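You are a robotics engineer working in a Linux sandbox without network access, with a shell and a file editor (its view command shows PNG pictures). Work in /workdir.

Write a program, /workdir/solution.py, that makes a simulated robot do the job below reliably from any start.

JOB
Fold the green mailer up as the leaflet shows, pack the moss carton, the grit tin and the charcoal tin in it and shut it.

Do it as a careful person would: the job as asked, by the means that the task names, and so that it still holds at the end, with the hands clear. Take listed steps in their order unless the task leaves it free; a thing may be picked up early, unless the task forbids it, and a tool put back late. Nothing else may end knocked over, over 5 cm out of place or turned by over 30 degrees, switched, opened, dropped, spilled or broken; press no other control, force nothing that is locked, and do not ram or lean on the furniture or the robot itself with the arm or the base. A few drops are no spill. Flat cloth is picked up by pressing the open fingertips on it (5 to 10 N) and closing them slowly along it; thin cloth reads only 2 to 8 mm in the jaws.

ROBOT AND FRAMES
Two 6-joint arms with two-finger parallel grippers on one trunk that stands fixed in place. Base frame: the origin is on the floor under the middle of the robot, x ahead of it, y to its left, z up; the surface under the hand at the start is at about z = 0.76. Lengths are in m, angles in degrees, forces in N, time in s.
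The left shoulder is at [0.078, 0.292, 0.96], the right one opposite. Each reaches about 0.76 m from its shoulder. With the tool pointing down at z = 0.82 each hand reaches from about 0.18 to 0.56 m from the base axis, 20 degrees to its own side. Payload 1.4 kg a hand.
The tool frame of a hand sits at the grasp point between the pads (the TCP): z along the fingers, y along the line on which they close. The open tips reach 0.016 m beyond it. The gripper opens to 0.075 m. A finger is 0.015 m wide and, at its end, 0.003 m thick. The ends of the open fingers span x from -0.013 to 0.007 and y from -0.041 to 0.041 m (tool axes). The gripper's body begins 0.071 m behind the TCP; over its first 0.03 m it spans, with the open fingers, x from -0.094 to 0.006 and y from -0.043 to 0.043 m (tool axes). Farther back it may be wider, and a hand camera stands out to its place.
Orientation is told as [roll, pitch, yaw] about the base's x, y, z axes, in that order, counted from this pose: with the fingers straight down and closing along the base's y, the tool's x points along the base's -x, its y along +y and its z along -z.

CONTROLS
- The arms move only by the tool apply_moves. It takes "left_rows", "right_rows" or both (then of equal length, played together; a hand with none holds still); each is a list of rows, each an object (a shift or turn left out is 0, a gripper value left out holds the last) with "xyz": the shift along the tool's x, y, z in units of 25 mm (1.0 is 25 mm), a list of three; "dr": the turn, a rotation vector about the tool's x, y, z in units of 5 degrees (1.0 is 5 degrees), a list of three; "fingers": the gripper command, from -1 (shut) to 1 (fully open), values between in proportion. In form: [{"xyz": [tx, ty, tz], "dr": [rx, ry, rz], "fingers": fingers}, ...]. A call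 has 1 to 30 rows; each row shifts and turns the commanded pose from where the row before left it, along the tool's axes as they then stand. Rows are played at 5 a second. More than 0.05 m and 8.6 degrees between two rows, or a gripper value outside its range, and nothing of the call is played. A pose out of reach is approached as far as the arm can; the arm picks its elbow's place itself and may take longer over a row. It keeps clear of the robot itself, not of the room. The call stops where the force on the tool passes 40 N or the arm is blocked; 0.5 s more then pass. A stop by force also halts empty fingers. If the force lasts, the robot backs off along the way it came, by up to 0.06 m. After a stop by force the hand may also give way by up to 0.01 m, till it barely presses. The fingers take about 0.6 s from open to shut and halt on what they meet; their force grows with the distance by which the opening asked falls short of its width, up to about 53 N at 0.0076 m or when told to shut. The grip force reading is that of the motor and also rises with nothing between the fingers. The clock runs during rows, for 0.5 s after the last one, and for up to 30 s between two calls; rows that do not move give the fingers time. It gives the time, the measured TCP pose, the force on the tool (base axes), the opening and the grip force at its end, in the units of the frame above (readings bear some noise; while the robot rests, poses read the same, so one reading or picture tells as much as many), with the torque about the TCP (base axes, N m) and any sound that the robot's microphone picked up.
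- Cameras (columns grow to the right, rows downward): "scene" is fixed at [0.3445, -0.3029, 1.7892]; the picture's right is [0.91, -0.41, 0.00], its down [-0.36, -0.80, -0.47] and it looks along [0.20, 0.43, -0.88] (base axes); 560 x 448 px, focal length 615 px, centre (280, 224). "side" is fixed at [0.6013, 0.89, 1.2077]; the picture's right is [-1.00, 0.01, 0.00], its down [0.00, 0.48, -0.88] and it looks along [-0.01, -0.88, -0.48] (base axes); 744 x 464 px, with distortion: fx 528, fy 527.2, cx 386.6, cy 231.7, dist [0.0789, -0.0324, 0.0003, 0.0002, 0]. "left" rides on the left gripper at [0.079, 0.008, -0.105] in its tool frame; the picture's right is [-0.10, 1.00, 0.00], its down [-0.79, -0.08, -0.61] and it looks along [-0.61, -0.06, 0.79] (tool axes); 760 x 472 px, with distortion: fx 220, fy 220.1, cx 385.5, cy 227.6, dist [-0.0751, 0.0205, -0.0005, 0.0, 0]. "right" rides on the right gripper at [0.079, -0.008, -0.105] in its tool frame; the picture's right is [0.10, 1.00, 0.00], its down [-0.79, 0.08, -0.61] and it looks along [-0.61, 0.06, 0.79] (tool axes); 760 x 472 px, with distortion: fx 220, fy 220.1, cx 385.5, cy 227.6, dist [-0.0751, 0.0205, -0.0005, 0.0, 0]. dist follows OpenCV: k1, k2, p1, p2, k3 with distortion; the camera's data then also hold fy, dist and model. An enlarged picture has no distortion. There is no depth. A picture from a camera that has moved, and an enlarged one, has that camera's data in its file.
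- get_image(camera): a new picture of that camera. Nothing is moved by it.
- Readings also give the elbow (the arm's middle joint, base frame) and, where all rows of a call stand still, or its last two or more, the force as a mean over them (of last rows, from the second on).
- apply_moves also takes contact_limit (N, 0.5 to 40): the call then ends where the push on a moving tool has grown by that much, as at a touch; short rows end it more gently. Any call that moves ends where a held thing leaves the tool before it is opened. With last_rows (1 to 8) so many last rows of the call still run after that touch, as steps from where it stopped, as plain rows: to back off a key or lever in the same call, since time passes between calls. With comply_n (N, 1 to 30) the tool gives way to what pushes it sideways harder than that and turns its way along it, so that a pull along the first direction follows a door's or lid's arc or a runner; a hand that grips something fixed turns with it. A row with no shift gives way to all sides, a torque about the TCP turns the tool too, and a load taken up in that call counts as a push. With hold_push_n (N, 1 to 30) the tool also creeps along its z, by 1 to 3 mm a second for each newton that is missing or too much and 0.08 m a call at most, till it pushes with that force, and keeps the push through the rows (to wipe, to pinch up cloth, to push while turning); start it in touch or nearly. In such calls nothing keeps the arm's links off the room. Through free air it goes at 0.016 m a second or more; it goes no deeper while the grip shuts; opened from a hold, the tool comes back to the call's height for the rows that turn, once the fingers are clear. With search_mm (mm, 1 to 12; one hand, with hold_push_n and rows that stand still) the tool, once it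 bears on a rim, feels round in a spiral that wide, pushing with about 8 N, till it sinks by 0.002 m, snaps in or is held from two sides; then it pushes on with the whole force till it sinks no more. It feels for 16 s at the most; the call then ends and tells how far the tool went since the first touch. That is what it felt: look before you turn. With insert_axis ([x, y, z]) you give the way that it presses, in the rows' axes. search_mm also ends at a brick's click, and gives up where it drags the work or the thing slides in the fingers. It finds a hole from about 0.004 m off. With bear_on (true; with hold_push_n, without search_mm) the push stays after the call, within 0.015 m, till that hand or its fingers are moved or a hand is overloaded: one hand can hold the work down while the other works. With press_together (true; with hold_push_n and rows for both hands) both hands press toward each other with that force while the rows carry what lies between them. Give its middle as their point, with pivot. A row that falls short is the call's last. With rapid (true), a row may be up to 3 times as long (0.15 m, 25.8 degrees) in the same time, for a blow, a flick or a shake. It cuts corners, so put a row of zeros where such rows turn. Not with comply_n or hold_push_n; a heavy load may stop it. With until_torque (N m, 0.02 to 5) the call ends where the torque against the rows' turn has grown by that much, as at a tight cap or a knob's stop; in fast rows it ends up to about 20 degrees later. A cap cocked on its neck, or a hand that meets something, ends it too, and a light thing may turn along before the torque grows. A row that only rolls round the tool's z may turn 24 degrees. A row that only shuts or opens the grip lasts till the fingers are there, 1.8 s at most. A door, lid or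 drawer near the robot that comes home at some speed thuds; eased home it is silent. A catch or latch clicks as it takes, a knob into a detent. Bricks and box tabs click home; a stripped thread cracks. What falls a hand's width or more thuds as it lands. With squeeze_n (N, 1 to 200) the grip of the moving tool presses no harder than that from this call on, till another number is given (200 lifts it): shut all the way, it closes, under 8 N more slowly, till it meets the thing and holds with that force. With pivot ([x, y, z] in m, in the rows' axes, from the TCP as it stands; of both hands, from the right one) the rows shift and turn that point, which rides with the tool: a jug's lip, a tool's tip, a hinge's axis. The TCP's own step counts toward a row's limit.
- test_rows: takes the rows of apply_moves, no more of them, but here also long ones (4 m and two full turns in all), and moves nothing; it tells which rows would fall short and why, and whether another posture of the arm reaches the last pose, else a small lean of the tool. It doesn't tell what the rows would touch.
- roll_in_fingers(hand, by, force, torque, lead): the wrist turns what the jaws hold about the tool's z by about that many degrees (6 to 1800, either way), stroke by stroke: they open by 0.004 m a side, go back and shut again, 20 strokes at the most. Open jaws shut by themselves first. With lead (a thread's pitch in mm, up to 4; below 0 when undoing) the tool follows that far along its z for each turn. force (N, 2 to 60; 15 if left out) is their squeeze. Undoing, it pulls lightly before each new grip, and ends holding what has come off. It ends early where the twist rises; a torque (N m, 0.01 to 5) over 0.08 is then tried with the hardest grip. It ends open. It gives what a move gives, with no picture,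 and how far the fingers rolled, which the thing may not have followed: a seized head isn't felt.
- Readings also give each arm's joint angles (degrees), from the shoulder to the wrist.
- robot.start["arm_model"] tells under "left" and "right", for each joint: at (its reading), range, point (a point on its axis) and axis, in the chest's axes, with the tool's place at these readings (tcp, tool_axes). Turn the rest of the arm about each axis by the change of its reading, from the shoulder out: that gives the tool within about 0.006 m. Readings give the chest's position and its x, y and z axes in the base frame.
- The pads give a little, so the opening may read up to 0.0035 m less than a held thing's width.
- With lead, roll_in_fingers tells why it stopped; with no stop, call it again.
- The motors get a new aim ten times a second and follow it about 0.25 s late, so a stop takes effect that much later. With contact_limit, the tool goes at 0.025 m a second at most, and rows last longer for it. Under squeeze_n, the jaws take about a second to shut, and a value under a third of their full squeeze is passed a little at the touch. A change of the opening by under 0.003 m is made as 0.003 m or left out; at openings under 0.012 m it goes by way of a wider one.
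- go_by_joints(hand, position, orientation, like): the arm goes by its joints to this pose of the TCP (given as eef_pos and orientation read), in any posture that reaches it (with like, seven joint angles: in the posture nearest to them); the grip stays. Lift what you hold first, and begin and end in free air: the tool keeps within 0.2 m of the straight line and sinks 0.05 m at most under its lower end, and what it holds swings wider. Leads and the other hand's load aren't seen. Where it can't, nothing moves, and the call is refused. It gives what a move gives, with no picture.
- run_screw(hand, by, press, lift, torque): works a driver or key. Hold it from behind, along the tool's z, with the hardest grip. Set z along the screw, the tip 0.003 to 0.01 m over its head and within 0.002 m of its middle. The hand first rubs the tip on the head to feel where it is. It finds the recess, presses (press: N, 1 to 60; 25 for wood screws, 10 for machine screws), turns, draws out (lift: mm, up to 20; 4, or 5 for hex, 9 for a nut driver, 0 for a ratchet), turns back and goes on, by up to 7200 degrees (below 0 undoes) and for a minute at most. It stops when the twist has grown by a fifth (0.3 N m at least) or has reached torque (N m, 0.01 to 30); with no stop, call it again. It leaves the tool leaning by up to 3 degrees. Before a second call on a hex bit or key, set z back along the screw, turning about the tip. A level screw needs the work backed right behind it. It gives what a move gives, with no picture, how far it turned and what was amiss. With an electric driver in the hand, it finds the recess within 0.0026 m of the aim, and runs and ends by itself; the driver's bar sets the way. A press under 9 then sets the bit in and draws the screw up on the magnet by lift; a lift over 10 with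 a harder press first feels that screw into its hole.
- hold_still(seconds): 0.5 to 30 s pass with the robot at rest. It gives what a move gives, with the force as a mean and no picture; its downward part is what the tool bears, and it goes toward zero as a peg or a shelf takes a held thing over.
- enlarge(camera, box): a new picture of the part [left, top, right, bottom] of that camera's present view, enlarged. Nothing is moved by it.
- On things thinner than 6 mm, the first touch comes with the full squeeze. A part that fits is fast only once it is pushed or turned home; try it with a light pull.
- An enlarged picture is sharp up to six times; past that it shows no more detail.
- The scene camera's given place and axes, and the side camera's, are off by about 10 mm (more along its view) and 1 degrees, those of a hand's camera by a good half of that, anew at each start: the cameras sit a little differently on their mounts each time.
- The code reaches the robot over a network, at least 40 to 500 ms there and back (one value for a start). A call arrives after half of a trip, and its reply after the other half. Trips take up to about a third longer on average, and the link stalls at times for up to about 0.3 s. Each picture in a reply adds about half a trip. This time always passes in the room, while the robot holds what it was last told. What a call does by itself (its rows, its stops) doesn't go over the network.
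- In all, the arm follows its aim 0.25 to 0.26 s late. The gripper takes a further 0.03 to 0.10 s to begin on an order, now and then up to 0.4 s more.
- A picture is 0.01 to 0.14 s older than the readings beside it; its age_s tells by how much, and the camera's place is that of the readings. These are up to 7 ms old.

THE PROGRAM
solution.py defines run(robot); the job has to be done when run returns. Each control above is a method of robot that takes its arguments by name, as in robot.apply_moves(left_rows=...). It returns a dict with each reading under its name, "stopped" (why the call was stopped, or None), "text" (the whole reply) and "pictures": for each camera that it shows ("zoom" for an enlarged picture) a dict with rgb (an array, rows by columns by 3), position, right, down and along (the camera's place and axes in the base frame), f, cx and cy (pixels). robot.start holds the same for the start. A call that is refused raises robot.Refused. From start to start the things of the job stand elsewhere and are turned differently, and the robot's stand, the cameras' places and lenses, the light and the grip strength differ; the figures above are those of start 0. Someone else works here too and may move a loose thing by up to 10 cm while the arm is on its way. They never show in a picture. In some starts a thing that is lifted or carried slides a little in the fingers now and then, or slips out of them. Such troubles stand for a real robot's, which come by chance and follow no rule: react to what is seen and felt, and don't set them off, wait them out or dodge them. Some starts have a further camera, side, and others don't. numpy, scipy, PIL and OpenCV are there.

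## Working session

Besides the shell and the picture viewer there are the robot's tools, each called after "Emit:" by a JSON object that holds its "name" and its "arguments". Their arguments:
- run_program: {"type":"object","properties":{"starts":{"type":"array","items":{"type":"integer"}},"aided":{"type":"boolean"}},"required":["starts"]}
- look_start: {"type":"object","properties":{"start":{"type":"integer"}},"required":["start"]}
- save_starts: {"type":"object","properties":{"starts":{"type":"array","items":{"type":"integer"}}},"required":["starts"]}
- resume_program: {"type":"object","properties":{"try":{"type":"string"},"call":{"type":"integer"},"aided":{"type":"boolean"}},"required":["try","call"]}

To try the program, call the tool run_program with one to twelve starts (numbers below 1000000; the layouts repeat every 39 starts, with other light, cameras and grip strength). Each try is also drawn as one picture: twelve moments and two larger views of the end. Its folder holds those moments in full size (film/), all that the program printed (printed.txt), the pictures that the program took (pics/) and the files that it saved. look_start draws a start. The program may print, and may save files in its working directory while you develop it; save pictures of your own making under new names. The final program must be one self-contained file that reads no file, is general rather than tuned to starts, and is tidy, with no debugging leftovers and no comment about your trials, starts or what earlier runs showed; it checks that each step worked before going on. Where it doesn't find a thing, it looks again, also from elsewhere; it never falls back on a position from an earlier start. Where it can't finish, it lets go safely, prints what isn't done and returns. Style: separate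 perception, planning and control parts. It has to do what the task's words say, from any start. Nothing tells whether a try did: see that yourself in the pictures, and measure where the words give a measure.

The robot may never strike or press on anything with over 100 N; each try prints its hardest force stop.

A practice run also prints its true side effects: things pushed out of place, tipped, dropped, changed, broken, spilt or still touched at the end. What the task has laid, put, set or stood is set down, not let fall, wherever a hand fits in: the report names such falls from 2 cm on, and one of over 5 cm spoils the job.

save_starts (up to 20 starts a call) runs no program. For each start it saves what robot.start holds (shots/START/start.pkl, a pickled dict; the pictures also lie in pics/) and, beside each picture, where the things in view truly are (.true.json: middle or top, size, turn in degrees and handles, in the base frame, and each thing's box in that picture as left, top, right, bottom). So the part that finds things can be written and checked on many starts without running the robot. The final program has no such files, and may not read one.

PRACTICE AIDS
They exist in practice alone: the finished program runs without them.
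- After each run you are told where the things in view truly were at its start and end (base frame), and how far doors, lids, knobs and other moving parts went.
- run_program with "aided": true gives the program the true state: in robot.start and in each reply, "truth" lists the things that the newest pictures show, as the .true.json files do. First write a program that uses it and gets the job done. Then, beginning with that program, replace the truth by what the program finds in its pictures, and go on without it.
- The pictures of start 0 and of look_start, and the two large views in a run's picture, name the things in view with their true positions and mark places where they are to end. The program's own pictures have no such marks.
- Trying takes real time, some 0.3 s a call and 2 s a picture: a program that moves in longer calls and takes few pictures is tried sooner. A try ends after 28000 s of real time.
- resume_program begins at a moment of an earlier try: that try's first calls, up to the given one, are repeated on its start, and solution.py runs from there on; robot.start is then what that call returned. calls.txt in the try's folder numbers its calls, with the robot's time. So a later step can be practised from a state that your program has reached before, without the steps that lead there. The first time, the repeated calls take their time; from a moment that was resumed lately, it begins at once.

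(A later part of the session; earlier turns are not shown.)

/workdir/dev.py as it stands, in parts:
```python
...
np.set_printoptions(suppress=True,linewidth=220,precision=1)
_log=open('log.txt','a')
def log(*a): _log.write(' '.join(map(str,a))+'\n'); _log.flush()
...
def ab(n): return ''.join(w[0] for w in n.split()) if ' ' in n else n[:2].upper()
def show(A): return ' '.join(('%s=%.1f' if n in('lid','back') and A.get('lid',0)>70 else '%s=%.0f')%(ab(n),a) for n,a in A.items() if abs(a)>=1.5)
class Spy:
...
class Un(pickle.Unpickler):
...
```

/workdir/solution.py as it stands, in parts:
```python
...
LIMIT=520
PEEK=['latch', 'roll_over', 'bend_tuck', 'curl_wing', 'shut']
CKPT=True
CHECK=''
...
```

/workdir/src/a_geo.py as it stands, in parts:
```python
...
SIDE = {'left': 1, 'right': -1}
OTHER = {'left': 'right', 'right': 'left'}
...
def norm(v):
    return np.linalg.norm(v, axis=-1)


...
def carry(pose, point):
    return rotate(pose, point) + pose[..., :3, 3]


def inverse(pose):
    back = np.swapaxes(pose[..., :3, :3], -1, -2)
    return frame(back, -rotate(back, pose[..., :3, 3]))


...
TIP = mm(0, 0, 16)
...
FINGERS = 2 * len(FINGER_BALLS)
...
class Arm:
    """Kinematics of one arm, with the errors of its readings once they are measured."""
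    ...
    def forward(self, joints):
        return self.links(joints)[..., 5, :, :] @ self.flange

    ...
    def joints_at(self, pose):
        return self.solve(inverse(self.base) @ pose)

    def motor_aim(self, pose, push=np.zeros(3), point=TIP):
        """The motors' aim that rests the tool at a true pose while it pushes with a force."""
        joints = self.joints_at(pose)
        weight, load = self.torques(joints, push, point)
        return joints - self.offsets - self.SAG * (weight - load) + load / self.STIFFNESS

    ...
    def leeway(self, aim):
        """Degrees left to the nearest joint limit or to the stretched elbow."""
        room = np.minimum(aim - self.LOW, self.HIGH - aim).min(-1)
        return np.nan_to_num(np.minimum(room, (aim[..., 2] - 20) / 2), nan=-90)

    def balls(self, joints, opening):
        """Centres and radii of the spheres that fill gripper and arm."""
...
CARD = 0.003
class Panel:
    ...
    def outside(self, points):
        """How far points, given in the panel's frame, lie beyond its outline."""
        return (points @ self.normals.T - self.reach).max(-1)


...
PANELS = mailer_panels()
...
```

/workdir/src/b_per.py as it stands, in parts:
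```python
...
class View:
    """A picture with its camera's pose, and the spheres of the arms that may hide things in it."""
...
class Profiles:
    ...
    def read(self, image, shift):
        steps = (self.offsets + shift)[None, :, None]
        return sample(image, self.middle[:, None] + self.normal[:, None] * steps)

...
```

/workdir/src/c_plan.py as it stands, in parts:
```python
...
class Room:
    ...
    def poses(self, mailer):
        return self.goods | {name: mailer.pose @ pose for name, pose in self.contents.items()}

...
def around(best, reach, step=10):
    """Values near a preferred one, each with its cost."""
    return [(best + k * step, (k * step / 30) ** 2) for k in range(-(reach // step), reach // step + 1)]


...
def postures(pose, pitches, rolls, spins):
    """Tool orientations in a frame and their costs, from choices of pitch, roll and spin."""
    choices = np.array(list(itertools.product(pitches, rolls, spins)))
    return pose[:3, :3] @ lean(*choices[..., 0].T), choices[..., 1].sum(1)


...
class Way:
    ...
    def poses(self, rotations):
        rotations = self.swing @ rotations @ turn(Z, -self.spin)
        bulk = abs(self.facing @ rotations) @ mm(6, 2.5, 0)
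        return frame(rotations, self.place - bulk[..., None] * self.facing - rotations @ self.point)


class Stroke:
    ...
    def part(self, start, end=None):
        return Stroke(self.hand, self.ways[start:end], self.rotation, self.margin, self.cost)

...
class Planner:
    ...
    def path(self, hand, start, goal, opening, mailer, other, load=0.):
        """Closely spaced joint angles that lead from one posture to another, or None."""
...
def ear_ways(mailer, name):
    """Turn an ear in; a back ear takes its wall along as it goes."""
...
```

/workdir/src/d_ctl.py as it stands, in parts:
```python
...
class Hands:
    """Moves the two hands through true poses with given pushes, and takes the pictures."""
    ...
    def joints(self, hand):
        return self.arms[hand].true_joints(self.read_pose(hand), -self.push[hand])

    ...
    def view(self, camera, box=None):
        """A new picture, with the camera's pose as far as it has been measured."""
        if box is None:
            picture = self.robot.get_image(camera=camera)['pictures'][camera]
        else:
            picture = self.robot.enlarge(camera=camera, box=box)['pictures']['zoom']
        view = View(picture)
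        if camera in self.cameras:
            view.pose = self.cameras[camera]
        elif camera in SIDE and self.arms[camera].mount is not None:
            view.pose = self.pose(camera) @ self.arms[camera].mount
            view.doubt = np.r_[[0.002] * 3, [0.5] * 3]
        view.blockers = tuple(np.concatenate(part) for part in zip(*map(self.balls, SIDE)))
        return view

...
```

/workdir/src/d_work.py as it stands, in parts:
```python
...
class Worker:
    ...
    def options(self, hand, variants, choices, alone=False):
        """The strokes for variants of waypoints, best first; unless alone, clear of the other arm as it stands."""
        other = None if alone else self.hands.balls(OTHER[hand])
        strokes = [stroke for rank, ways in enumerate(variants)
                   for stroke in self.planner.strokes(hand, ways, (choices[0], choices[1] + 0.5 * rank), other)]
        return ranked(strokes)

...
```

```bash
cd /workdir; sed -i 's/if l.startswith(.FAILED.)/l=re.sub(r" B \\[[^]]*\\]","",l)\n    &/' lg; ./lg 062_start1 138 320; echo; ./lg 062_start9 235 320
```

```text
138 267s LOOK ag0.80 [411 35] -34 e1.1/-0.1 mv0 FR=72
== set the mailer where both hands reach it 138 267s
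140 let_go r [12 -20 3] e[-6 -4 1] P[1.7 -0.9 2.4] op 0.0
141 let_go r [12 -20 23] e[-5 -5 -4] P[1.4 -0.6 1.8] op 0.0
145 279s LOOK ag0.92 [411 35] -34 e0.9/-0.1 mv0 FR=71
150 grip r [-68 -30 36] e[-7 1 5] P[1.8 2.7 -6] op 32.0
152 run r [-63 -30 37] e[-3 9 6] P[1.7 0.3 -3.7] op 2.7
153 run r [-63 -30 37] e[-4 17 12] P[3.8 0.8 -8] op 2.7
155 let_go r [-72 -30 85] e[-6 1 -4] P[-0.5 -1.4 3.5] op 31.6
158 296s LOOK ag0.93 [389 48] 12 e0.9/0.1 mv9 FR=72
== lift the lid 158 296s
162 301s LOOK ag0.81 [389 48] 12 e0.9/0.0 mv0 FR=72?
166 308s LOOK ag0.92 [389 48] 12 e0.9/0.1 mv0 FR=72
167 grip r [-68 -30 36] e[-4 4 4] P[1.3 0.3 -2.6] op 31.6
169 run r [-63 -30 37] e[-4 6 3] P[0.6 -0.6 -0.2] op 2.3
171 tilt r [-63 -30 37] e[-3 6 2] P[-0.8 -0.9 4.0] op 2.3
172 lift_back l [240 44 -25] e[1 1 0] P[1.1 -1.5 -0.7] op 49.5
173 tilt r [-63 -30 37] e[-4 2 4] P[0.2 -0.5 0.4] op 2.3
175 let_go r [-72 -30 85] e[-5 2 -2] P[0.9 -0.1 -0.7] op 32.4
177 lift_back r [-10 -20 3] e[-8 3 2] P[1.2 -0.5 -16] op 0.0
180 333s LOOK ag0.79 [388 41] 11 e0.5/0.0 mv8 FR=72 BA=4 LI=4
182 run l [227 100 73] e[-2 -2 -8] P[-0.6 1.3 0.8] op 49.5
183 let_go r [-10 -20 3] e[-7 2 1] P[0.8 -0.4 0.2] op 0.0
184 let_go r [-10 -20 23] e[-8 3 0] P[-0.2 -1.4 2.6] op 0.0
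187 347s LOOK ag0.79 [389 42] 11 e0.9/-0.2 mv1 FR=72 BA=30
== raise the back wall 187 347s
191 350s LOOK ag0.76 [388 41] 11 e1.0/-0.2 mv0 FR=72 BA=29
192 press_on r [-15 -150 3] e[-7 2 0] P[0.3 -1.8 -13] op 0.0
195 354s LOOK ag0.80 [389 42] 11 e0.8/-0.2 mv0 FR=72 BA=29?
198 run l [-80 50 124] e[2 -1 1] P[1.0 -2.2 -3.4] op 49.5
200 run l [131 100 170] e[1 -1 -5] P[-0.1 0.2 0.1] op 49.5
203 378s LOOK ag0.79 [383 42] 12 e0.4/-0.4 mv9 FR=71 BA=75?
== stand the front wall upright 203 378s
205 run l [-6 25 19] e[-16 -1 12] P[3.4 -0.7 -8] op 0.0
207 run l [-89 25 51] e[-2 -1 -3] P[0.7 0.0 -1.7] op 0.0
210 403s LOOK ag0.78 [383 42] 12 e1.3/-0.4 mv0 FR=84 BA=73
== turn the left front ear in 210 403s
212 let_go r [-15 -150 3] e[-9 2 0] P[0.3 -1.6 2.9] op 0.0
213 let_go r [-15 -150 23] e[-9 2 -4] P[-0.2 -2.5 4.5] op 0.0
217 415s LOOK ag0.82 [383 43] 12 e1.7/-0.4 mv0 FR=84? BA=73?
221 420s LOOK ag0.85 [383 42] 12 e1.8/-0.4 mv0 FR=84 BA=73
222 grip r [-60 -45 37] e[-3 1 4] P[0.4 -0.1 0.2] op 32.0
224 run r [-57 -45 37] e[-3 2 3] P[-0.3 -1.2 3.0] op 2.3
225 bear_down r [-57 -45 37] e[-2 3 5] P[0.6 -0.5 -12] op 2.3
228 428s LOOK ag0.84 [381 42] 12 e1.0/-0.4 mv2 FR=91 BA=72
230 run l [-32 61 27] e[-2 0 -2] P[-0.2 -1.5 -1.1] op 0.0
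232 run l [-22 112 27] e[0 -1 -4] P[-0.1 2.6 2.8] op 0.0
235 440s LOOK ag0.83 [381 42] 12 e0.9/-0.4 mv0 FR=91 BA=73 lfe=76
== turn the left back ear in 235 440s
237 run l [40 61 31] e[0 -1 -1] P[1.0 -0.4 -0.3] op 0.0
239 run l [31 112 34] e[-2 -2 -4] P[-1.4 3.0 2.1] op 0.0
242 450s LOOK ag0.88 [381 43] 12 e0.8/-0.4 mv0 FR=90 BA=66 lfe=77 lbe=75
== turn the right front ear in 242 450s
244 let_go r [-57 -45 37] e[-3 2 3] P[0.2 -0.6 1.1] op 2.3
246 let_go r [-54 -45 87] e[-5 1 -2] P[0.1 -1.1 2.6] op 32.4
250 464s LOOK ag0.86 [380 42] 12 e1.3/0.4 mv1 FR=84? BA=65? lfe=77 lbe=75
254 469s LOOK ag0.84 [380 42] 12 e1.1/0.5 mv0 FR=84 BA=65 lfe=77 lbe=75 ri=3?
255 grip l [-60 45 37] e[-2 -1 2] P[0.6 -0.5 -1.5] op 32.0
257 run l [-57 45 37] e[-1 -1 1] P[0.2 0.0 -0.5] op 2.3
258 bear_down l [-57 45 37] e[1 -2 2] P[-0.1 0.0 -13] op 2.3
261 477s LOOK ag0.85 [379 41] 12 e1.1/-0.5 mv2 FR=91 BA=66 lfe=77 lbe=75
263 run r [-32 -61 27] e[-7 1 -1] P[-0.5 -0.1 0.1] op 0.0
264 run r [-32 -61 27] e[-8 2 1] P[-0.7 -1.1 0.9] op 0.0
266 run r [-22 -112 27] e[-5 5 -1] P[-1.2 -3.8 3.3] op 0.0
269 490s LOOK ag0.85 [379 41] 12 e1.2/-0.6 mv0 FR=91 BA=65 lfe=77 lbe=75 rfe=80
== turn the right back ear in 269 490s
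271 run r [44 -61 33] e[-4 3 0] P[-0.4 -1.0 0.8] op 0.0
272 run r [44 -61 33] e[-4 5 0] P[-2.0 -2.8 2.7] op 0.0
274 run r [35 -112 37] e[-7 3 -3] P[-1.6 -1.9 2.1] op 0.0
277 502s LOOK ag0.83 [382 43] 14 e0.7/0.2 mv7 FR=91 BA=53? lfe=77 lbe=74 rfe=81 rbe=-3
== turn the right back ear in 277 502s
279 run r [51 -61 35] e[-6 5 1] P[-1.1 -2.0 1.9] op 0.0
280 run r [51 -61 35] e[-6 7 0] P[-2.9 -3.8 4.0] op 0.0
282 run r [43 -112 41] e[-7 5 -1] P[-2.0 -2.6 2.6] op 0.0
285 512s LOOK ag0.87 [383 45] 15 e0.8/-0.1 mv3 FR=90 BA=17 lfe=77 lbe=75 rfe=81
== raise the back wall 285 512s
287 let_go l [-57 45 37] e[0 -2 2] P[0.3 -0.5 -1.8] op 2.3
289 let_go l [-54 45 87] e[-2 0 -6] P[-0.1 1.5 3.0] op 32.4
295 526s LOOK ag0.56 [382 53] 10 e5.8/-0.2 mv16 TILT26 FR=113(78) lfe=83(76) lbe=74 rfe=58(80)
301 535s LOOK ag0.51 [382 57] 9 e2.1/0.2 mv4 TILT15 FR=96(78) BA=8(25) lfe=79 lbe=74? rfe=70(80) ri=4
302 press_on r [-15 -150 3] e[-5 1 0] P[0.3 -1.6 -14] op 0.0
305 541s LOOK ag0.68 [381 57] 9 e1.2/0.2 mv5 FR=110(78) BA=24 lfe=87(76) lbe=75? rfe=59(80)
308 run l [-80 50 124] e[10 -2 4] P[0.8 -4.9 -7] op 50.3
310 run l [131 100 170] e[1 -1 -6] P[-0.3 0.7 0.8] op 50.3
313 567s LOOK ag0.62 [355 58] 18 e0.9/0.3 mv44 FR=110(78) BA=39? LI=27 lfe=91? lbe=74 rfe=61(80)
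OVER 313 567s

237 428s LOOK ag0.90 [439 82] -1 e0.6/-0.1 mv1 FR=86 BA=66? lfe=74 lbe=77
241 433s LOOK ag0.88 [439 82] -1 e0.5/-0.2 mv0 FR=86 BA=66 lfe=75 lbe=76
242 grip l [-59 45 37] e[5 0 4] P[-0.5 -0.2 0.3] op 32.1
244 run l [-57 45 37] e[5 -2 4] P[-0.9 0.6 2.6] op 2.7
245 bear_down l [-57 45 37] e[7 -1 6] P[-0.9 -0.2 -12] op 2.7
248 440s LOOK ag0.90 [443 80] -2 e0.6/0.5 mv6 FR=89 BA=66 lfe=75 lbe=76
250 run r [-32 -61 27] e[-3 1 2] P[-0.3 0.3 0.2] op 0.0
251 run r [-32 -61 27] e[-4 2 2] P[-0.5 -1.0 1.5] op 0.0
253 run r [-23 -112 28] e[-3 3 -2] P[-0.1 -2.5 2.7] op 0.0
256 454s LOOK ag0.88 [444 81] -2 e0.9/0.6 mv1 FR=89 BA=66 lfe=75 lbe=76 rfe=80
== turn the right back ear in 256 454s
258 run r [44 -61 33] e[1 2 6] P[0.9 0.9 -1.2] op 0.0
259 run r [44 -61 33] e[2 4 7] P[0.4 -0.1 0.2] op 0.0
261 run r [35 -112 37] e[-2 2 -2] P[-1.0 -1.9 2.4] op 0.0
264 465s LOOK ag0.85 [446 82] 0 e0.2/0.1 mv5 FR=89 BA=44? lfe=76 lbe=76 rfe=81
== turn the right back ear in 264 465s
FAILED 264 NoWay('no hand gets at the place') ['turn_ear', 'options', 'ranked']
RECOVER 264
265 ease l [-55 46 43] e[-1 -1 -1] P[-0.1 0.5 0.6] op 2.7
270 470s LOOK ag0.85 [446 82] -1 e0.7/0.5 mv1 FR=86 BA=45? lfe=75 lbe=76 rfe=81
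275 480s LOOK ag0.88 [446 82] -1 e0.6/0.5 mv0 FR=86 BA=45? lfe=-1(74) lbe=76 rfe=-2(80)
== set the mailer where both hands reach it 275 480s
279 486s LOOK ag0.84 [447 82] -1 e0.8/0.6 mv0 FR=86 BA=45 lfe=-0(74) lbe=77 rfe=-4(80)
280 grip r [-59 -30 37] e[1 2 4] P[0.5 0.8 -2.3] op 32.1
282 run r [-59 -30 37] e[8 1 4] P[-0.3 1.2 -2.8] op 2.5
283 run r [-59 -30 37] e[13 2 8] P[-0.4 2.2 -4.9] op 2.5
284 run r [-59 -30 37] e[17 4 12] P[-0.7 2.6 -6] op 2.5
286 let_go r [-61 -30 87] e[-3 0 -3] P[0.4 0.0 -0.1] op 32.5
289 497s LOOK ag0.85 [419 104] 0 e0.2/-0.0 mv9 FR=83 BA=46 lfe=5(74) lbe=77 rfe=3(80) rt=3 ri=3
== turn the left front ear in 289 497s
293 503s LOOK ag0.85 [419 104] 0 e0.3/-0.1 mv0 FR=83 BA=46 lfe=-1(74) lbe=76
297 507s LOOK ag0.81 [419 104] 0 e0.2/-0.0 mv0 FR=83 BA=46 lfe=-2(74) lbe=76 rfe=-2(80) ri=3
298 grip r [-61 -45 37] e[1 3 6] P[1.2 1.9 -4.0] op 32.5
300 run r [-57 -45 37] e[1 3 6] P[-0.2 -0.5 0.6] op 2.7
301 bear_down r [-57 -45 37] e[3 4 7] P[0.1 0.7 -13] op 2.7
304 516s LOOK ag0.83 [419 104] 0 e0.6/-0.1 mv1 FR=90 BA=46 lfe=-4(74) lbe=76 rfe=-3(80) rt=3 ri=3
306 run l [-32 61 27] e[1 0 0] P[-1.2 -0.2 -0.0] op 0.0
308 run l [-22 112 27] e[2 -1 2] P[-1.4 1.9 2.2] op 0.0
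311 528s LOOK ag0.87 [420 104] 0 e0.7/-0.1 mv0 FR=90 BA=46 lfe=79 lbe=77 rfe=1(80) rt=4 ri=4?
OVER 311 528s
```

```bash
cd /workdir; cat src/b_per2.py; sed -n '/^def ear_ways/,/^def roll_over/p' src/c_plan.py
```

```text
class Slabs:
    """The panels as solids between planes, for casting rays at the mailer."""

    def __init__(self):
        count = 2 + max(len(panel.outline) for panel in PANELS.values())
        rows = []
        for panel in PANELS.values():
            middles = (panel.outline + np.roll(panel.outline, -1, 0)) / 2 + 0.0006 * panel.normals
            cut = np.min([other.outside(middles) for other in PANELS.values()], 0) > 0
            planes = np.r_[[[*Z, CARD / 2, 0], [*-Z, CARD / 2, 0]], np.c_[panel.normals, panel.reach, cut]]
            rows.append(planes[np.arange(count) % len(planes)])
        rows = np.stack(rows, 1)
        self.normals, self.reach, self.cut = rows[..., :3], rows[..., 3], rows[..., 4] > 0

    def cast(self, mailer, eye, targets):
        """For rays to targets: the share of the way to the first panel, that panel, and if it shows green."""
        frames = np.array(list(mailer.frames.values()))
        normals = rotate(frames, self.normals)
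        gaps = (self.reach + (normals * (frames[:, :3, 3] - eye)).sum(-1)).astype(np.float32)
        rates = normals.astype(np.float32) @ (targets - eye).astype(np.float32).T + 1e-12
        shares = gaps[..., None] / rates
        entries = np.where(rates < 0, shares, -1)
        entry, leave = entries.max(0), np.where(rates > 0, shares, np.inf).min(0)
        entry[(entry > leave) | (entry < 0)] = np.inf
        panel, rays = entry.argmin(0), np.arange(len(targets))
        share = entry[panel, rays]
        return share, panel, np.isfinite(share) & ~self.cut[entries[:, panel, rays].argmax(0), panel]


SLABS = Slabs()


class Borders:
    """The places in a picture at which a model of the mailer has green card next to something else."""

    def __init__(self, view, pose, mailer, radius, among=slice(None)):
        eye = pose[:3, 3]
        index = np.arange(len(EDGES.points))[among]
        far = index[EDGES.cut[index] & ~EDGES.slot[index]]
        far, index = np.arange(len(index) + len(far)) >= len(index), np.r_[index, far]
        frames = np.array(list(mailer.frames.values()))[EDGES.panel[index]]
        facing = np.sign(((eye - frames[:, :3, 3]) * frames[:, :3, 2]).sum(1))
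        local = EDGES.points[index] + np.where(far, -facing, facing)[:, None] * Z * CARD / 2
        points = carry(frames, local)
        seen = view.sees(points, pose) & (unit(points - eye) @ pose[:3, 2] > 0.4)
        index, far, frames, local, points = (part[seen] for part in (index, far, frames, local, points))
        tangents = rotate(frames, np.cross(Z, EDGES.normals[index]))
        across = np.cross(points - eye, tangents)
        slant = norm(across) / norm(points - eye)
        across *= np.where((across * rotate(frames, EDGES.normals[index])).sum(1) < 0, -1, 1)[:, None]
        across *= 1.6 / view.focal[0] / np.maximum(slant, 0.3)[:, None]
        share, panel, green = (part.reshape(3, -1) for part in SLABS.cast(
            mailer, eye, np.r_[points, points - across, points + across]))
        green[2] &= ~(EDGES.slot[index] & (panel[2] == 0))
        own = np.where(green[1], panel[1], panel[2]) == EDGES.panel[index]
        keep = (share[0] > 1 - 0.002 / norm(points - eye)) & (green[1] != green[2]) & ~(far & own) & (slant > 0.3)
        outward = unit(across) * np.where(green[1], 1, -1)[:, None]
        self.panel, self.local = EDGES.panel[index][keep], local[keep]
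        self.normal = self.pixels = np.zeros((0, 2))
        self.found = np.zeros(0, bool)
        if keep.any():
            profiles = Profiles(view, pose, points[keep], tangents[keep], outward[keep], radius)
            inside = profiles.read(view.greenness, -2)
            fits = (inside > 0.2) & (profiles.read(view.greenness, 1.3) < 0.75 * inside)
            contrast = profiles.fall(view.excess) / np.exp(profiles.read(view.light, 0).mean(1, keepdims=True))
            self.pixels, strength = profiles.best(np.sqrt(np.maximum(contrast, 0)) * fits)
            self.normal, self.found = profiles.normal, (strength > 0.2) & view.framed(self.pixels)

    def misses(self, view, pose, mailer):
        """By how many pixels a state of the mailer misses the borders that were found."""
        frames = np.array(list(mailer.frames.values()))[self.panel]
        return ((view.pixels(carry(frames, self.local), pose) - self.pixels) * self.normal).sum(1)[self.found]

    def support(self, view, pose, mailer, tolerance):
        """How many of the borders are where the model has them."""
        return np.exp(-(self.misses(view, pose, mailer) / tolerance) ** 2 / 2).sum()


def family(name):
    """A panel and all that hang on it."""
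    return [name, *(member for child, panel in PANELS.items() if panel.parent == name for member in family(child))]


class Sighting:
    """A state of the mailer, fitted to pictures, and how well it agrees with them."""

    def __init__(self, views, mailer):
        self.views, self.mailer, self.poses = views, mailer, [view.pose for view in views]
        self.doubt, self.score, self.agreement = {}, 0., 0.

    def evidence(self, mailer, radius, among=slice(None)):
        """The numbers of borders that the pictures bear out, and of those that they should show."""
        borders = [(Borders(view, pose, mailer, radius, among), view, pose) for view, pose in zip(self.views, self.poses)]
        return np.sum([(part.support(view, pose, mailer, radius / 2), len(part.found)) for part, view, pose in borders], 0)

    def scan(self, name, low, high):
        """Try a crease at all angles in a range and keep the best."""
        among = np.flatnonzero(np.isin(EDGES.panel, [list(PANELS).index(member) for member in family(name)]))
        among = among[::1 + len(among) // 110]
        expected = self.mailer.angles[name]
        self.mailer = max((self.mailer.folded({name: angle}) for angle in [expected, *np.arange(low, high + 1, 6)]),
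                          key=lambda state: self.evidence(state, 7, among) @ [1, -0.3]
                          - min(abs(state.angles[name] - expected) / 5, 6))

    def refine(self, spreads, place, radii):
        """Fit the pose, the creases and the hand cameras' small errors."""
        start, names = self.mailer, list(spreads)
        spread = np.r_[place, place, 250 * place, list(spreads.values()), np.ravel([view.doubt for view in self.views])]

        def state(x):
            mailer = Mailer(start.pose @ frame(turn(Z, x[2]), [x[0], x[1], 0]), start.angles | {
                name: start.angles[name] + change for name, change in zip(names, x[3:])})
            return mailer, [view.pose @ motion(error) for view, error in zip(self.views, x[3 + len(names):].reshape(-1, 6))]

        def match(x, radius):
            mailer, poses = state(x)
            borders = [Borders(view, pose, mailer, radius) for view, pose in zip(self.views, poses)]

            def distances(y):
                mailer, poses = state(y)
                return np.concatenate([part.misses(*seen, mailer) for part, *seen in zip(borders, self.views, poses)])

            return distances

        x, information, _ = align(match, spread, radii)
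        self.mailer, self.poses = state(x)
        self.doubt = dict(zip(names, np.sqrt(np.diag(np.linalg.inv(information)))[3:]))
        borne_out, shown = self.evidence(self.mailer, 3)
        self.score, self.agreement = borne_out - 0.3 * shown, borne_out / max(shown, 60)


def relocated(view, mailer, shrink=4, border=36):
    """The mailer, shifted and turned to where its outline covers most green in a picture."""
    green = cv2.resize(np.where(view.greenness > 0.2, 1, -1).astype(np.float32), None,
                       fx=1 / shrink, fy=1 / shrink, interpolation=cv2.INTER_AREA)
    centres, radii = view.blockers
    sizes = radii * view.focal[0] / norm(centres - view.pose[:3, 3])
    for pixel, size in zip(np.round(view.pixels(centres) / shrink).astype(int).tolist(), sizes / shrink):
        cv2.circle(green, pixel, int(size + 1), 0, -1)
    padded = np.pad(green, border)

    def placed(yaw):
        turned = mailer.moved(mailer.pose @ frame(turn(Z, yaw)))
        shape = np.zeros_like(green)
        for name, pose in turned.frames.items():
            corners = (view.pixels(carry(pose, PANELS[name].outline)) + 0.5) / shrink - 0.5
            cv2.fillConvexPoly(shape, np.round(corners * 16).astype(np.int32), 1, shift=4)
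        scores = cv2.matchTemplate(padded, shape, cv2.TM_CCORR) - 0.5 * norm(np.moveaxis(
            np.indices((2 * border + 1,) * 2) - border, 0, 2)) - 0.3 * abs(yaw)
        middle = turned.at(20, 0, 50)
        slopes = (view.pixels(middle + 0.01 * np.array([X, Y])) - view.pixels(middle)) / 0.01
        offset = np.array(np.unravel_index(scores.argmax(), scores.shape))[::-1] - border
        return scores.max(), turned.moved(frame(place=[*np.linalg.solve(slopes.T, offset * shrink), 0]) @ turned.pose)

    for yaws in (range(-30, 31, 6), range(-9, 10, 3), (-2, 0, 2)):
        mailer = max(map(placed, yaws), key=lambda result: result[0])[1]
    return mailer


LARGE = ('back', 'lid', 'tuck')


def sight_mailer(views, expected, spreads, ranges):
    """The likeliest state of the mailer; the first view is from above.

    spreads tell how far creases may be from their expected angles; some may be anywhere in ranges.
    """
    def fitted(start):
        sighting = Sighting(views, start)
        for large, radii in ((True, (16, 11, 7)), (False, (8, 6, 4, 3))):
            for name in ranges:
                if (name in LARGE) == large:
                    sighting.scan(name, *ranges[name])
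            sighting.refine({name: spread for name, spread in spreads.items() if name in LARGE or not large},
                            0.008 if large else 0.004, radii)
        return sighting

    best = fitted(expected)
    for start in (best.mailer, expected):
        moved = relocated(views[0], start)
        if norm(moved.at(0, 80) - best.mailer.at(0, 80)) + norm(moved.at(0, -80) - best.mailer.at(0, -80)) > 0.01:
            best = max(best, fitted(expected.moved(moved.pose)), key=lambda sighting: sighting.score)
        if best.agreement > 0.7:
            break
    if norm(best.mailer.pose[:3, 3] - expected.pose[:3, 3]) > 0.005:
        best = max(best, fitted(expected.moved(best.mailer.pose)), key=lambda sighting: sighting.score)
    return best
def ear_ways(mailer, name):
    """Turn an ear in; a back ear takes its wall along as it goes."""
    hand, end, _ = name.split()
    ways = fold_ways(mailer, name, (80 if end == 'back' else -82, SIDE[hand] * 128), 142)
    if end == 'back':
        ways[2:-3] = [way.but(mailer=way.mailer.folded({'back': 92}), touch=[name]) for way in ways[2:-3]]
    return ways


def side_parts(hand):
    return [f'{hand} {part}' for part in ('outer', 'top', 'inner', 'front ear', 'back ear')]


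def roll_over_ways(mailer, hand, u=20):
```

```bash
cd /workdir; cat > load.py <<'E'
# offline: from load import *; job=load('062_start9',256); L=looks('062_start9')
import sys,pickle,glob,io,os,json
_src=''.join(open(f).read() for f in sorted(glob.glob('/workdir/src/*.py')))
LAST='';CHECK='';PEEK=[];CKPT=False;LIMIT=1e9
exec(_src+open('/workdir/dev.py').read().replace("open('log.txt','a')","sys.stdout"))
sight_mailer=_sight; locate_good=_locate; Hands.follow=_follow
from scipy.spatial.transform import Rotation as Rot
from PIL import Image
class _R:
    start={}; Refused=Exception
def load(run,call):
    u=Un(open(f'/workdir/runs/{run}/ck_{call}.pkl','rb')); u.robot=Spy(_R()); return u.load()[0]
def looks(run):
    f=open(f'/workdir/runs/{run}/looks.pkl','rb'); L=[]
    while True:
        try: L.append(pickle.load(f))
        except EOFError: return L
def picture(run,tag):
    n,c=tag; F=sorted(glob.glob(f'/workdir/runs/{run}/pics/*.png')); calls=[l.split() for l in open(f'/workdir/runs/{run}/calls.txt')]
    k=[int(x[0]) for x in calls if x[-1] in('get_image','enlarge')]; F=[f for f in F if not os.path.basename(f).startswith('000')]
    f=F[k.index(n)-(len(k)-len(F))]; assert c in f,(f,tag); d=json.load(open(f[:-4]+'.json')); d['rgb']=np.array(Image.open(f).convert('RGB')); return d
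def views_of(run,k):
    V=[]
    for i,(tag,pose,bl) in enumerate(k['views']):
        v=View(picture(run,tag)); v.pose=pose; v.blockers=bl
        if tag[1] in SIDE: v.doubt=np.r_[[0.002]*3,[0.5]*3]
        V.append(v)
    return V
def angles_of(R,m):
    R=m.pose[:3,:3].T@R@Arm.DOWN; a=Rot.from_matrix(R).as_euler('YXZ',degrees=True); return np.round([-a[0],a[1],a[2]]).astype(int).tolist()
def clear(p,st,other=None,n=4):
    arm=p.arms[st.hand]
    for i,(w,P) in enumerate(zip(st.ways,st.poses)):
        T={}; q=arm.joints_at(P); c,r=arm.balls(q,w.opening); aim=arm.motor_aim(P,w.push,w.point)
        for nm,f in w.mailer.frames.items():
            l=(c-f[:3,3])@f[:3,:3]; g=np.hypot(np.maximum(PANELS[nm].outside(l),0),l[...,2])-CARD/2-r
            T[ab(nm)+'/f']=g[:FINGERS].min(); T[ab(nm)]=g[FINGERS:].min()
        log(i,np.round(carry(inverse(w.mailer.pose),w.place)*1000).astype(int),'lee %.0f off %.0f'%(arm.leeway(aim),1000*norm((arm.forward(aim)-arm.forward(q-arm.offsets))[:3,3])),' '.join('%s=%.0f'%(k,T[k]*1000) for k in sorted(T,key=T.get)[:n]))
E
cat > /tmp/a.py <<'E'
import sys; sys.path.insert(0,'/workdir')
from load import *
for run,c,name in(('062_start9',256,'right back ear'),('062_start1',269,'right back ear'),('062_start11',271,'right back ear'),('062_start9',220,'left back ear')):
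    j=load(run,c); hand=name.split()[0]
    ch=postures(j.mailer.pose, around(15, 18, 6), around(-SIDE[hand] * 32, 18, 6), around(SIDE[hand] * 65, 48, 12))
    st=j.options(hand,[ear_ways(j.mailer,name)],ch)[0]; log(run,angles_of(st.rotation,j.mailer),st.margin,show(j.mailer.angles)); clear(j.planner,st.part(0,4) if c!=256 else st)
    P=j.planner.path(hand,j.hands.joints(hand),j.arms[hand].joints_at(st.poses[0]),0,j.mailer,j.hands.balls(OTHER[hand]),0)
    log('path',[np.round(carry(inverse(j.mailer.pose)@j.arms[hand].base@j.arms[hand].forward(q),TIP)*1000).astype(int).tolist() for q in P[::max(1,len(P)//7)]])
E
export OMP_NUM_THREADS=1; python3 /tmp/a.py; sed -n '/^class Planner/,/^CREASE/p' src/c_plan.py
```

```text
062_start9 [33, 26, -89] -0.0059366034089143125 FR=89 BA=66 lfe=75 lbe=76 rfe=80 rbe=-2 rt=2 ri=2
0 [  87 -127   14] lee 11 off 10 rbe/f=-4 ri=18 ri/f=22 ro/f=26
1 [  69 -128   22] lee 11 off 9 rbe/f=-4 ro/f=20 rt/f=24 ri/f=25
2 [  58 -127   27] lee 11 off 9 rbe/f=-4 rw=20 ro/f=20 rt/f=27
3 [  48 -122   31] lee 10 off 11 rbe/f=3 rw=21 ro/f=24 rw/f=28
4 [  39 -115   35] lee 9 off 12 rbe/f=8 rw=22 BA/f=26 ro/f=28
5 [  34 -104   37] lee 7 off 13 rbe/f=5 rw=22 BA/f=23 rfe/f=27
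6 [ 31 -93  38] lee 6 off 14 rbe/f=1 rfe/f=16 BA/f=21 rw=22
7 [ 32 -81  38] lee 4 off 14 rbe/f=-3 rfe/f=11 BA/f=19 rw=20
8 [ 36 -70  36] lee 3 off 14 rbe/f=-3 rfe/f=12 rw=14 BA/f=16
9 [ 44 -61  33] lee 3 off 14 rbe/f=-4 rw=6 BA/f=9 rfe=9
10 [ 33 -78  38] lee 4 off 11 rbe/f=1 rfe/f=12 rfe=25 FR=29
11 [ 32 -99  38] lee 6 off 9 rbe/f=1 rfe/f=21 ro/f=32 FL/f=35
12 [  35 -112   37] lee 8 off 9 rbe/f=15 ro/f=31 rfe/f=33 FL/f=40
path [[-27, -115, 26], [-10, -118, 25], [7, -122, 25], [24, -126, 25], [41, -131, 26], [58, -136, 28], [74, -142, 31], [91, -148, 34], [91, -148, 34], [91, -138, 23], [90, -127, 12]]
062_start1 [33, 26, -89] -0.006066128124526763 FR=91 BA=65 lfe=77 lbe=75 rfe=80 rt=2 ri=3
0 [  86 -128   14] lee 26 off 9 rbe/f=-5 ri=17 ri/f=20 ro/f=25
1 [  68 -128   22] lee 26 off 8 rbe/f=-4 ro/f=19 rt/f=23 ri/f=24
2 [  58 -127   27] lee 26 off 7 rbe/f=-3 rw=20 ro/f=20 rt/f=26
3 [  48 -122   31] lee 25 off 8 rbe/f=4 rw=21 ro/f=24 rw/f=28
path [[-28, -113, 26], [-16, -119, 34], [-4, -125, 44], [7, -133, 55], [7, -133, 55], [25, -132, 46], [43, -131, 37], [59, -130, 29], [75, -129, 20], [90, -128, 12]]
062_start11 [33, 32, -77] -0.007942382344711474 FR=90 BA=65 lfe=81 lbe=77 lo=-2 li=2 rfe=78 rt=4 ri=4
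0 [  86 -128   14] lee 13 off 11 rbe/f=-4 ri=13 ri/f=25 ro/f=26
1 [  68 -128   22] lee 12 off 11 rbe/f=-4 ro/f=20 ri=20 ri/f=22
2 [  57 -127   27] lee 12 off 13 rbe/f=0 ro/f=19 rw=22 ri=24
3 [  48 -122   32] lee 11 off 15 rbe/f=7 rw=23 ro/f=24 ri=27
path [[-21, -118, 24], [-5, -121, 30], [11, -125, 37], [28, -129, 44], [44, -134, 51], [59, -139, 59], [75, -145, 67], [75, -145, 67], [84, -147, 51], [92, -149, 33], [92, -149, 33], [91, -138, 23], [90, -128, 12]]
062_start9 [27, -38, 89] -0.0013943889292704695 FR=90 BA=76 lfe=74 ro=-2 rt=2 ri=2 rw=2
0 [ 84 128  19] lee 39 off 8 lbe/f=0 li=13 li/f=20 lt/f=27
1 [ 64 128  24] lee 42 off 8 lbe/f=-3 li/f=17 li=17 lo/f=19
2 [ 53 127  27] lee 43 off 6 lbe/f=1 li/f=19 lo/f=19 li=20
3 [ 42 122  29] lee 43 off 7 lbe/f=6 li=20 li/f=20 lo/f=22
path [[-19, 116, 28], [-4, 123, 33], [11, 130, 38], [25, 138, 43], [40, 146, 49], [53, 155, 54], [66, 164, 60], [66, 164, 60], [73, 156, 50], [78, 147, 39], [83, 137, 28], [88, 128, 18]]
class Planner:
    """Chooses orientations and paths that are within reach and clear of everything."""

    APART = 0.028
    LAG = 0.128  # how far the motors' aim may lie from the tool before the arm counts as blocked
    TOLERANCE = np.array([[0.003], [0.009]])

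    def __init__(self, arms, room):
        self.arms, self.room = arms, room
        self.random = np.random.default_rng(0)
        depth = TIP[2] - gripper_balls(0)[:, 2]
        self.keep = np.full(len(arms['left'].balls(Arm.DRAWN_AT, 0)[1]), 0.015)
        self.keep[:GRIPPER] = np.minimum(0.08 * depth - 0.001, 0.008)

    def margins(self, hand, joints, opening, mailer, other, touch=(), keep=None):
        """How much more room than needed the arm has at several postures: from the rest, from the card."""
        centres, radii = self.arms[hand].balls(joints, opening)
        needed = radii + (self.keep if keep is None else keep)
        gaps = np.min([block.gaps(centres) for block in self.room.around], 0)
        near = np.min([block.gaps(centres) for block in [self.room.table] + self.room.on_tray], 0)
        first = FINGERS if 'table' in touch else 0
        gaps[:, first:] = np.minimum(gaps, near)[:, first:]
        for name, block in self.room.blocks(self.room.poses(mailer)).items():
            first = FINGERS if name in touch else 0
            gaps[:, first:] = np.minimum(gaps[:, first:], block.gaps(centres[:, first:]))
        card = np.full(len(joints), np.inf)
        for name, pose in mailer.frames.items():
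            part = slice(FINGERS if name in touch else 0, -8)
            local = (centres[:, part] - pose[:3, 3]) @ pose[:3, :3]
            gap = np.hypot(np.maximum(PANELS[name].outside(local), 0), local[..., 2]) - CARD / 2
            card = np.minimum(card, (gap - needed[part]).min(1))
        itself = (norm(centres[:, -12:] - centres[:, GRIPPER - 1, None]) - radii[-12:]).min(1) - 0.04
        least = np.minimum((gaps - needed).min(1), itself)
        if other is not None:
            least = np.minimum(least, sphere_gaps(centres, radii, *other) - self.APART)
        return np.array([least, card])

    def swept(self, stroke):
        """The spheres that an arm fills in the course of a stroke."""
        arm = self.arms[stroke.hand]
        parts = [arm.balls(arm.joints_at(pose), way.opening) for pose, way in zip(stroke.poses, stroke.ways)]
        return tuple(np.concatenate(part) for part in zip(*parts))

    def strokes(self, hand, ways, choices, other=None):
        """All orientations in which a hand can follow waypoints, the best one first."""
        arm, (rotations, costs) = self.arms[hand], choices
        margins = np.full((2, len(costs)), np.inf)
        for way in ways:
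            poses = way.poses(rotations)
            aims = arm.motor_aim(poses, way.push, way.point)
            leeway = np.minimum(arm.leeway(aims), arm.leeway(arm.joints_at(poses)))
            lag = np.nan_to_num(norm((arm.forward(aims) - arm.forward(arm.motor_aim(poses)))[..., :3, 3]))
            margins[0] = np.min([margins[0], leeway / 1000 - 0.005, (self.LAG - lag) / 3], 0)
        for way in [ways[-1], *ways[:-1]]:
            alive = (margins > -self.TOLERANCE).all(0)
            if alive.any():
                joints = arm.joints_at(way.poses(rotations[alive]))
                margins[:, alive] = np.minimum(margins[:, alive], self.margins(
                    hand, joints, way.opening, way.mailer, other, way.touch))
        alive, margins = (margins > -self.TOLERANCE).all(0), margins.min(0)
        best = np.argsort(0.002 * costs - np.minimum(margins, 0.008))
        best = best[alive[best]][:60]
        return [Stroke(hand, ways, rotations[i], margins[i], costs[i]) for i in best]

    def team(self, holds, *tasks):
        """The best stroke to hold with, and for each task the best stroke that is clear of it."""
        def thinned(strokes, count):
            return [(s, self.swept(Stroke(s.hand, s.ways[::-2], s.rotation) if len(s.ways) > 5 else s))
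                    for s in strokes[:count // 2] + strokes[count // 2::max(1, 2 * len(strokes) // count)]]

        tasks = [thinned(strokes, 24) for strokes in tasks]
        best, best_score = None, -np.inf
        for hold, held in thinned(holds, 60):
            if hold.score + sum(task[0][0].score for task in tasks) <= best_score:
                break
            team, score = [hold], hold.score
            for task in tasks:
                pick, pick_score = None, -np.inf
                for work, balls in task:
                    if work.score > pick_score:
                        spare = sphere_gaps(*balls, *held) - self.APART
                        if spare > 0 and work.score + min(spare - 0.015, 0) / 2 > pick_score:
                            pick, pick_score = work, work.score + min(spare - 0.015, 0) / 2
                team, score = team + [pick], score + pick_score
            if score > best_score:
                best, best_score = team, score
        if best is None:
            raise NoWay('the hands would be in the way of each other')
        return best

    def path(self, hand, start, goal, opening, mailer, other, load=0.):
        """Closely spaced joint angles that lead from one posture to another, or None."""
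        arm = self.arms[hand]
        ends = np.array([start, goal])
        poses = arm.base @ arm.forward(ends)
        keep = np.maximum(self.keep + 0.008, 0.014)
        keep[:2] += load
        allowed = np.minimum(self.margins(hand, ends, opening, mailer, other, keep=keep), 0)[:, None] - 0.002

        def clear(joints):
            tips = carry(arm.base @ arm.forward(joints), TIP)
            bound = (allowed + 0.15 * norm(tips[:, None] - carry(poses, TIP))).min(2)
            return (self.margins(hand, joints, opening, mailer, other, keep=keep) >= np.minimum(bound, 0)).all(0)

        def travel(joints, others):
            return norm(arm.balls(joints, 0)[0][..., ::9, :] - arm.balls(others, 0)[0][..., ::9, :]).max(-1)

        def leg(a, b, spacing):
            return np.linspace(a, b, int(travel(a, b) / spacing) + 2)

        if clear(leg(start, goal, 0.008)).all():
            return leg(start, goal, 0.02)
        for count, scatter in ((40, 1), (120, 1.5), (240, 2.5)):
            nodes = self.stopovers(arm, ends, poses, count, scatter)
            nodes = np.vstack([ends, nodes[clear(nodes)]])
            marks = arm.balls(nodes, 0)[0][:, ::9]
            lengths = norm(marks[:, None] - marks).max(-1) + 0.03
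            checked = set()
            for _ in range(6 * count):
                before = dijkstra(lengths, indices=1, return_predecessors=True)[1]
                if before[0] < 0:
                    break
                route = [0]
                while route[-1] != 1:
                    route.append(before[route[-1]])
                for i, j in zip(route, route[1:]):
                    if (i, j) not in checked and not clear(leg(nodes[i], nodes[j], 0.008)).all():
                        lengths[i, j] = lengths[j, i] = np.inf
                        break
                    checked.add((i, j))
                else:
                    return np.vstack([leg(nodes[i], nodes[j], 0.02) for i, j in zip(route, route[1:])])
        return None

    def survey_poses(self, hand, blank, seat, other, count=6):
        """Poses like those of the work, as unlike as can be, from which a hand sees the blank."""
        arm, draw = self.arms[hand], lambda low, high: self.random.uniform(low, high, 600)
        rotations = lean(draw(-15, 40), -arm.side * draw(-10, 55), draw(-100, 100))
        tips = np.c_[draw(0.32, 0.55), blank.pose[1, 3] + draw(-0.14, 0.14), TABLE + draw(0.07, 0.15)]
        poses = frame(rotations, tips - rotations @ TIP)
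        poses = poses[arm.leeway(arm.solve(poses)) > 10]
        poses = poses[self.margins(hand, arm.solve(poses), WIDE, blank, other).min(0) > 0.03]
        rays = unit(carry(inverse(poses @ seat)[:, None], carry(blank.pose, EDGES.points[EDGES.cut][::6])))
        seen = ((abs(rays[..., 0]) < 1.5 * rays[..., 2]) & (abs(rays[..., 1]) < 0.95 * rays[..., 2])).mean(1)
        poses = poses[np.argsort(-seen)[:max(count, len(poses) // 2)]]
        joints = arm.solve(poses) * [1.5, 1, 1, 1, 1, 0.5]
        chosen = [0]
        while len(chosen) < count:
            chosen.append(norm(joints[:, None] - joints[chosen]).min(1).argmax())
        return poses[sorted(chosen, key=lambda i: joints[i, 5])]

    def stopovers(self, arm, ends, poses, count, scatter):
        """Postures to pass through: drawn back from either end, or raised between them."""
        drawn = [frame(place=distance * way) @ pose for pose in poses
                 for way in (Z, -pose[:3, 2], unit(Z - pose[:3, 2]), unit(Z - X), unit(Z + arm.side * Y))
                 for distance in (0.03, 0.06, 0.1, 0.16, 0.22)]
        shares = np.clip(self.random.uniform(-0.3, 1.3, (count, 1)), 0, 1)
        joints = ends[0] + shares * (ends[1] - ends[0])
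        joints[:, 3:] += self.random.normal(0, 10 * scatter, (count, 3))
        shifts = self.random.normal([-0.02, 0.03 * arm.side, 0.08], 0.04 * scatter, (count, 3))
        nodes = arm.joints_at(np.vstack([drawn, frame(place=shifts) @ arm.base @ arm.forward(joints)]))
        return nodes[arm.leeway(nodes) > 3]


CREASE = 0.9  # N m that one metre of fresh crease takes before it gives
```

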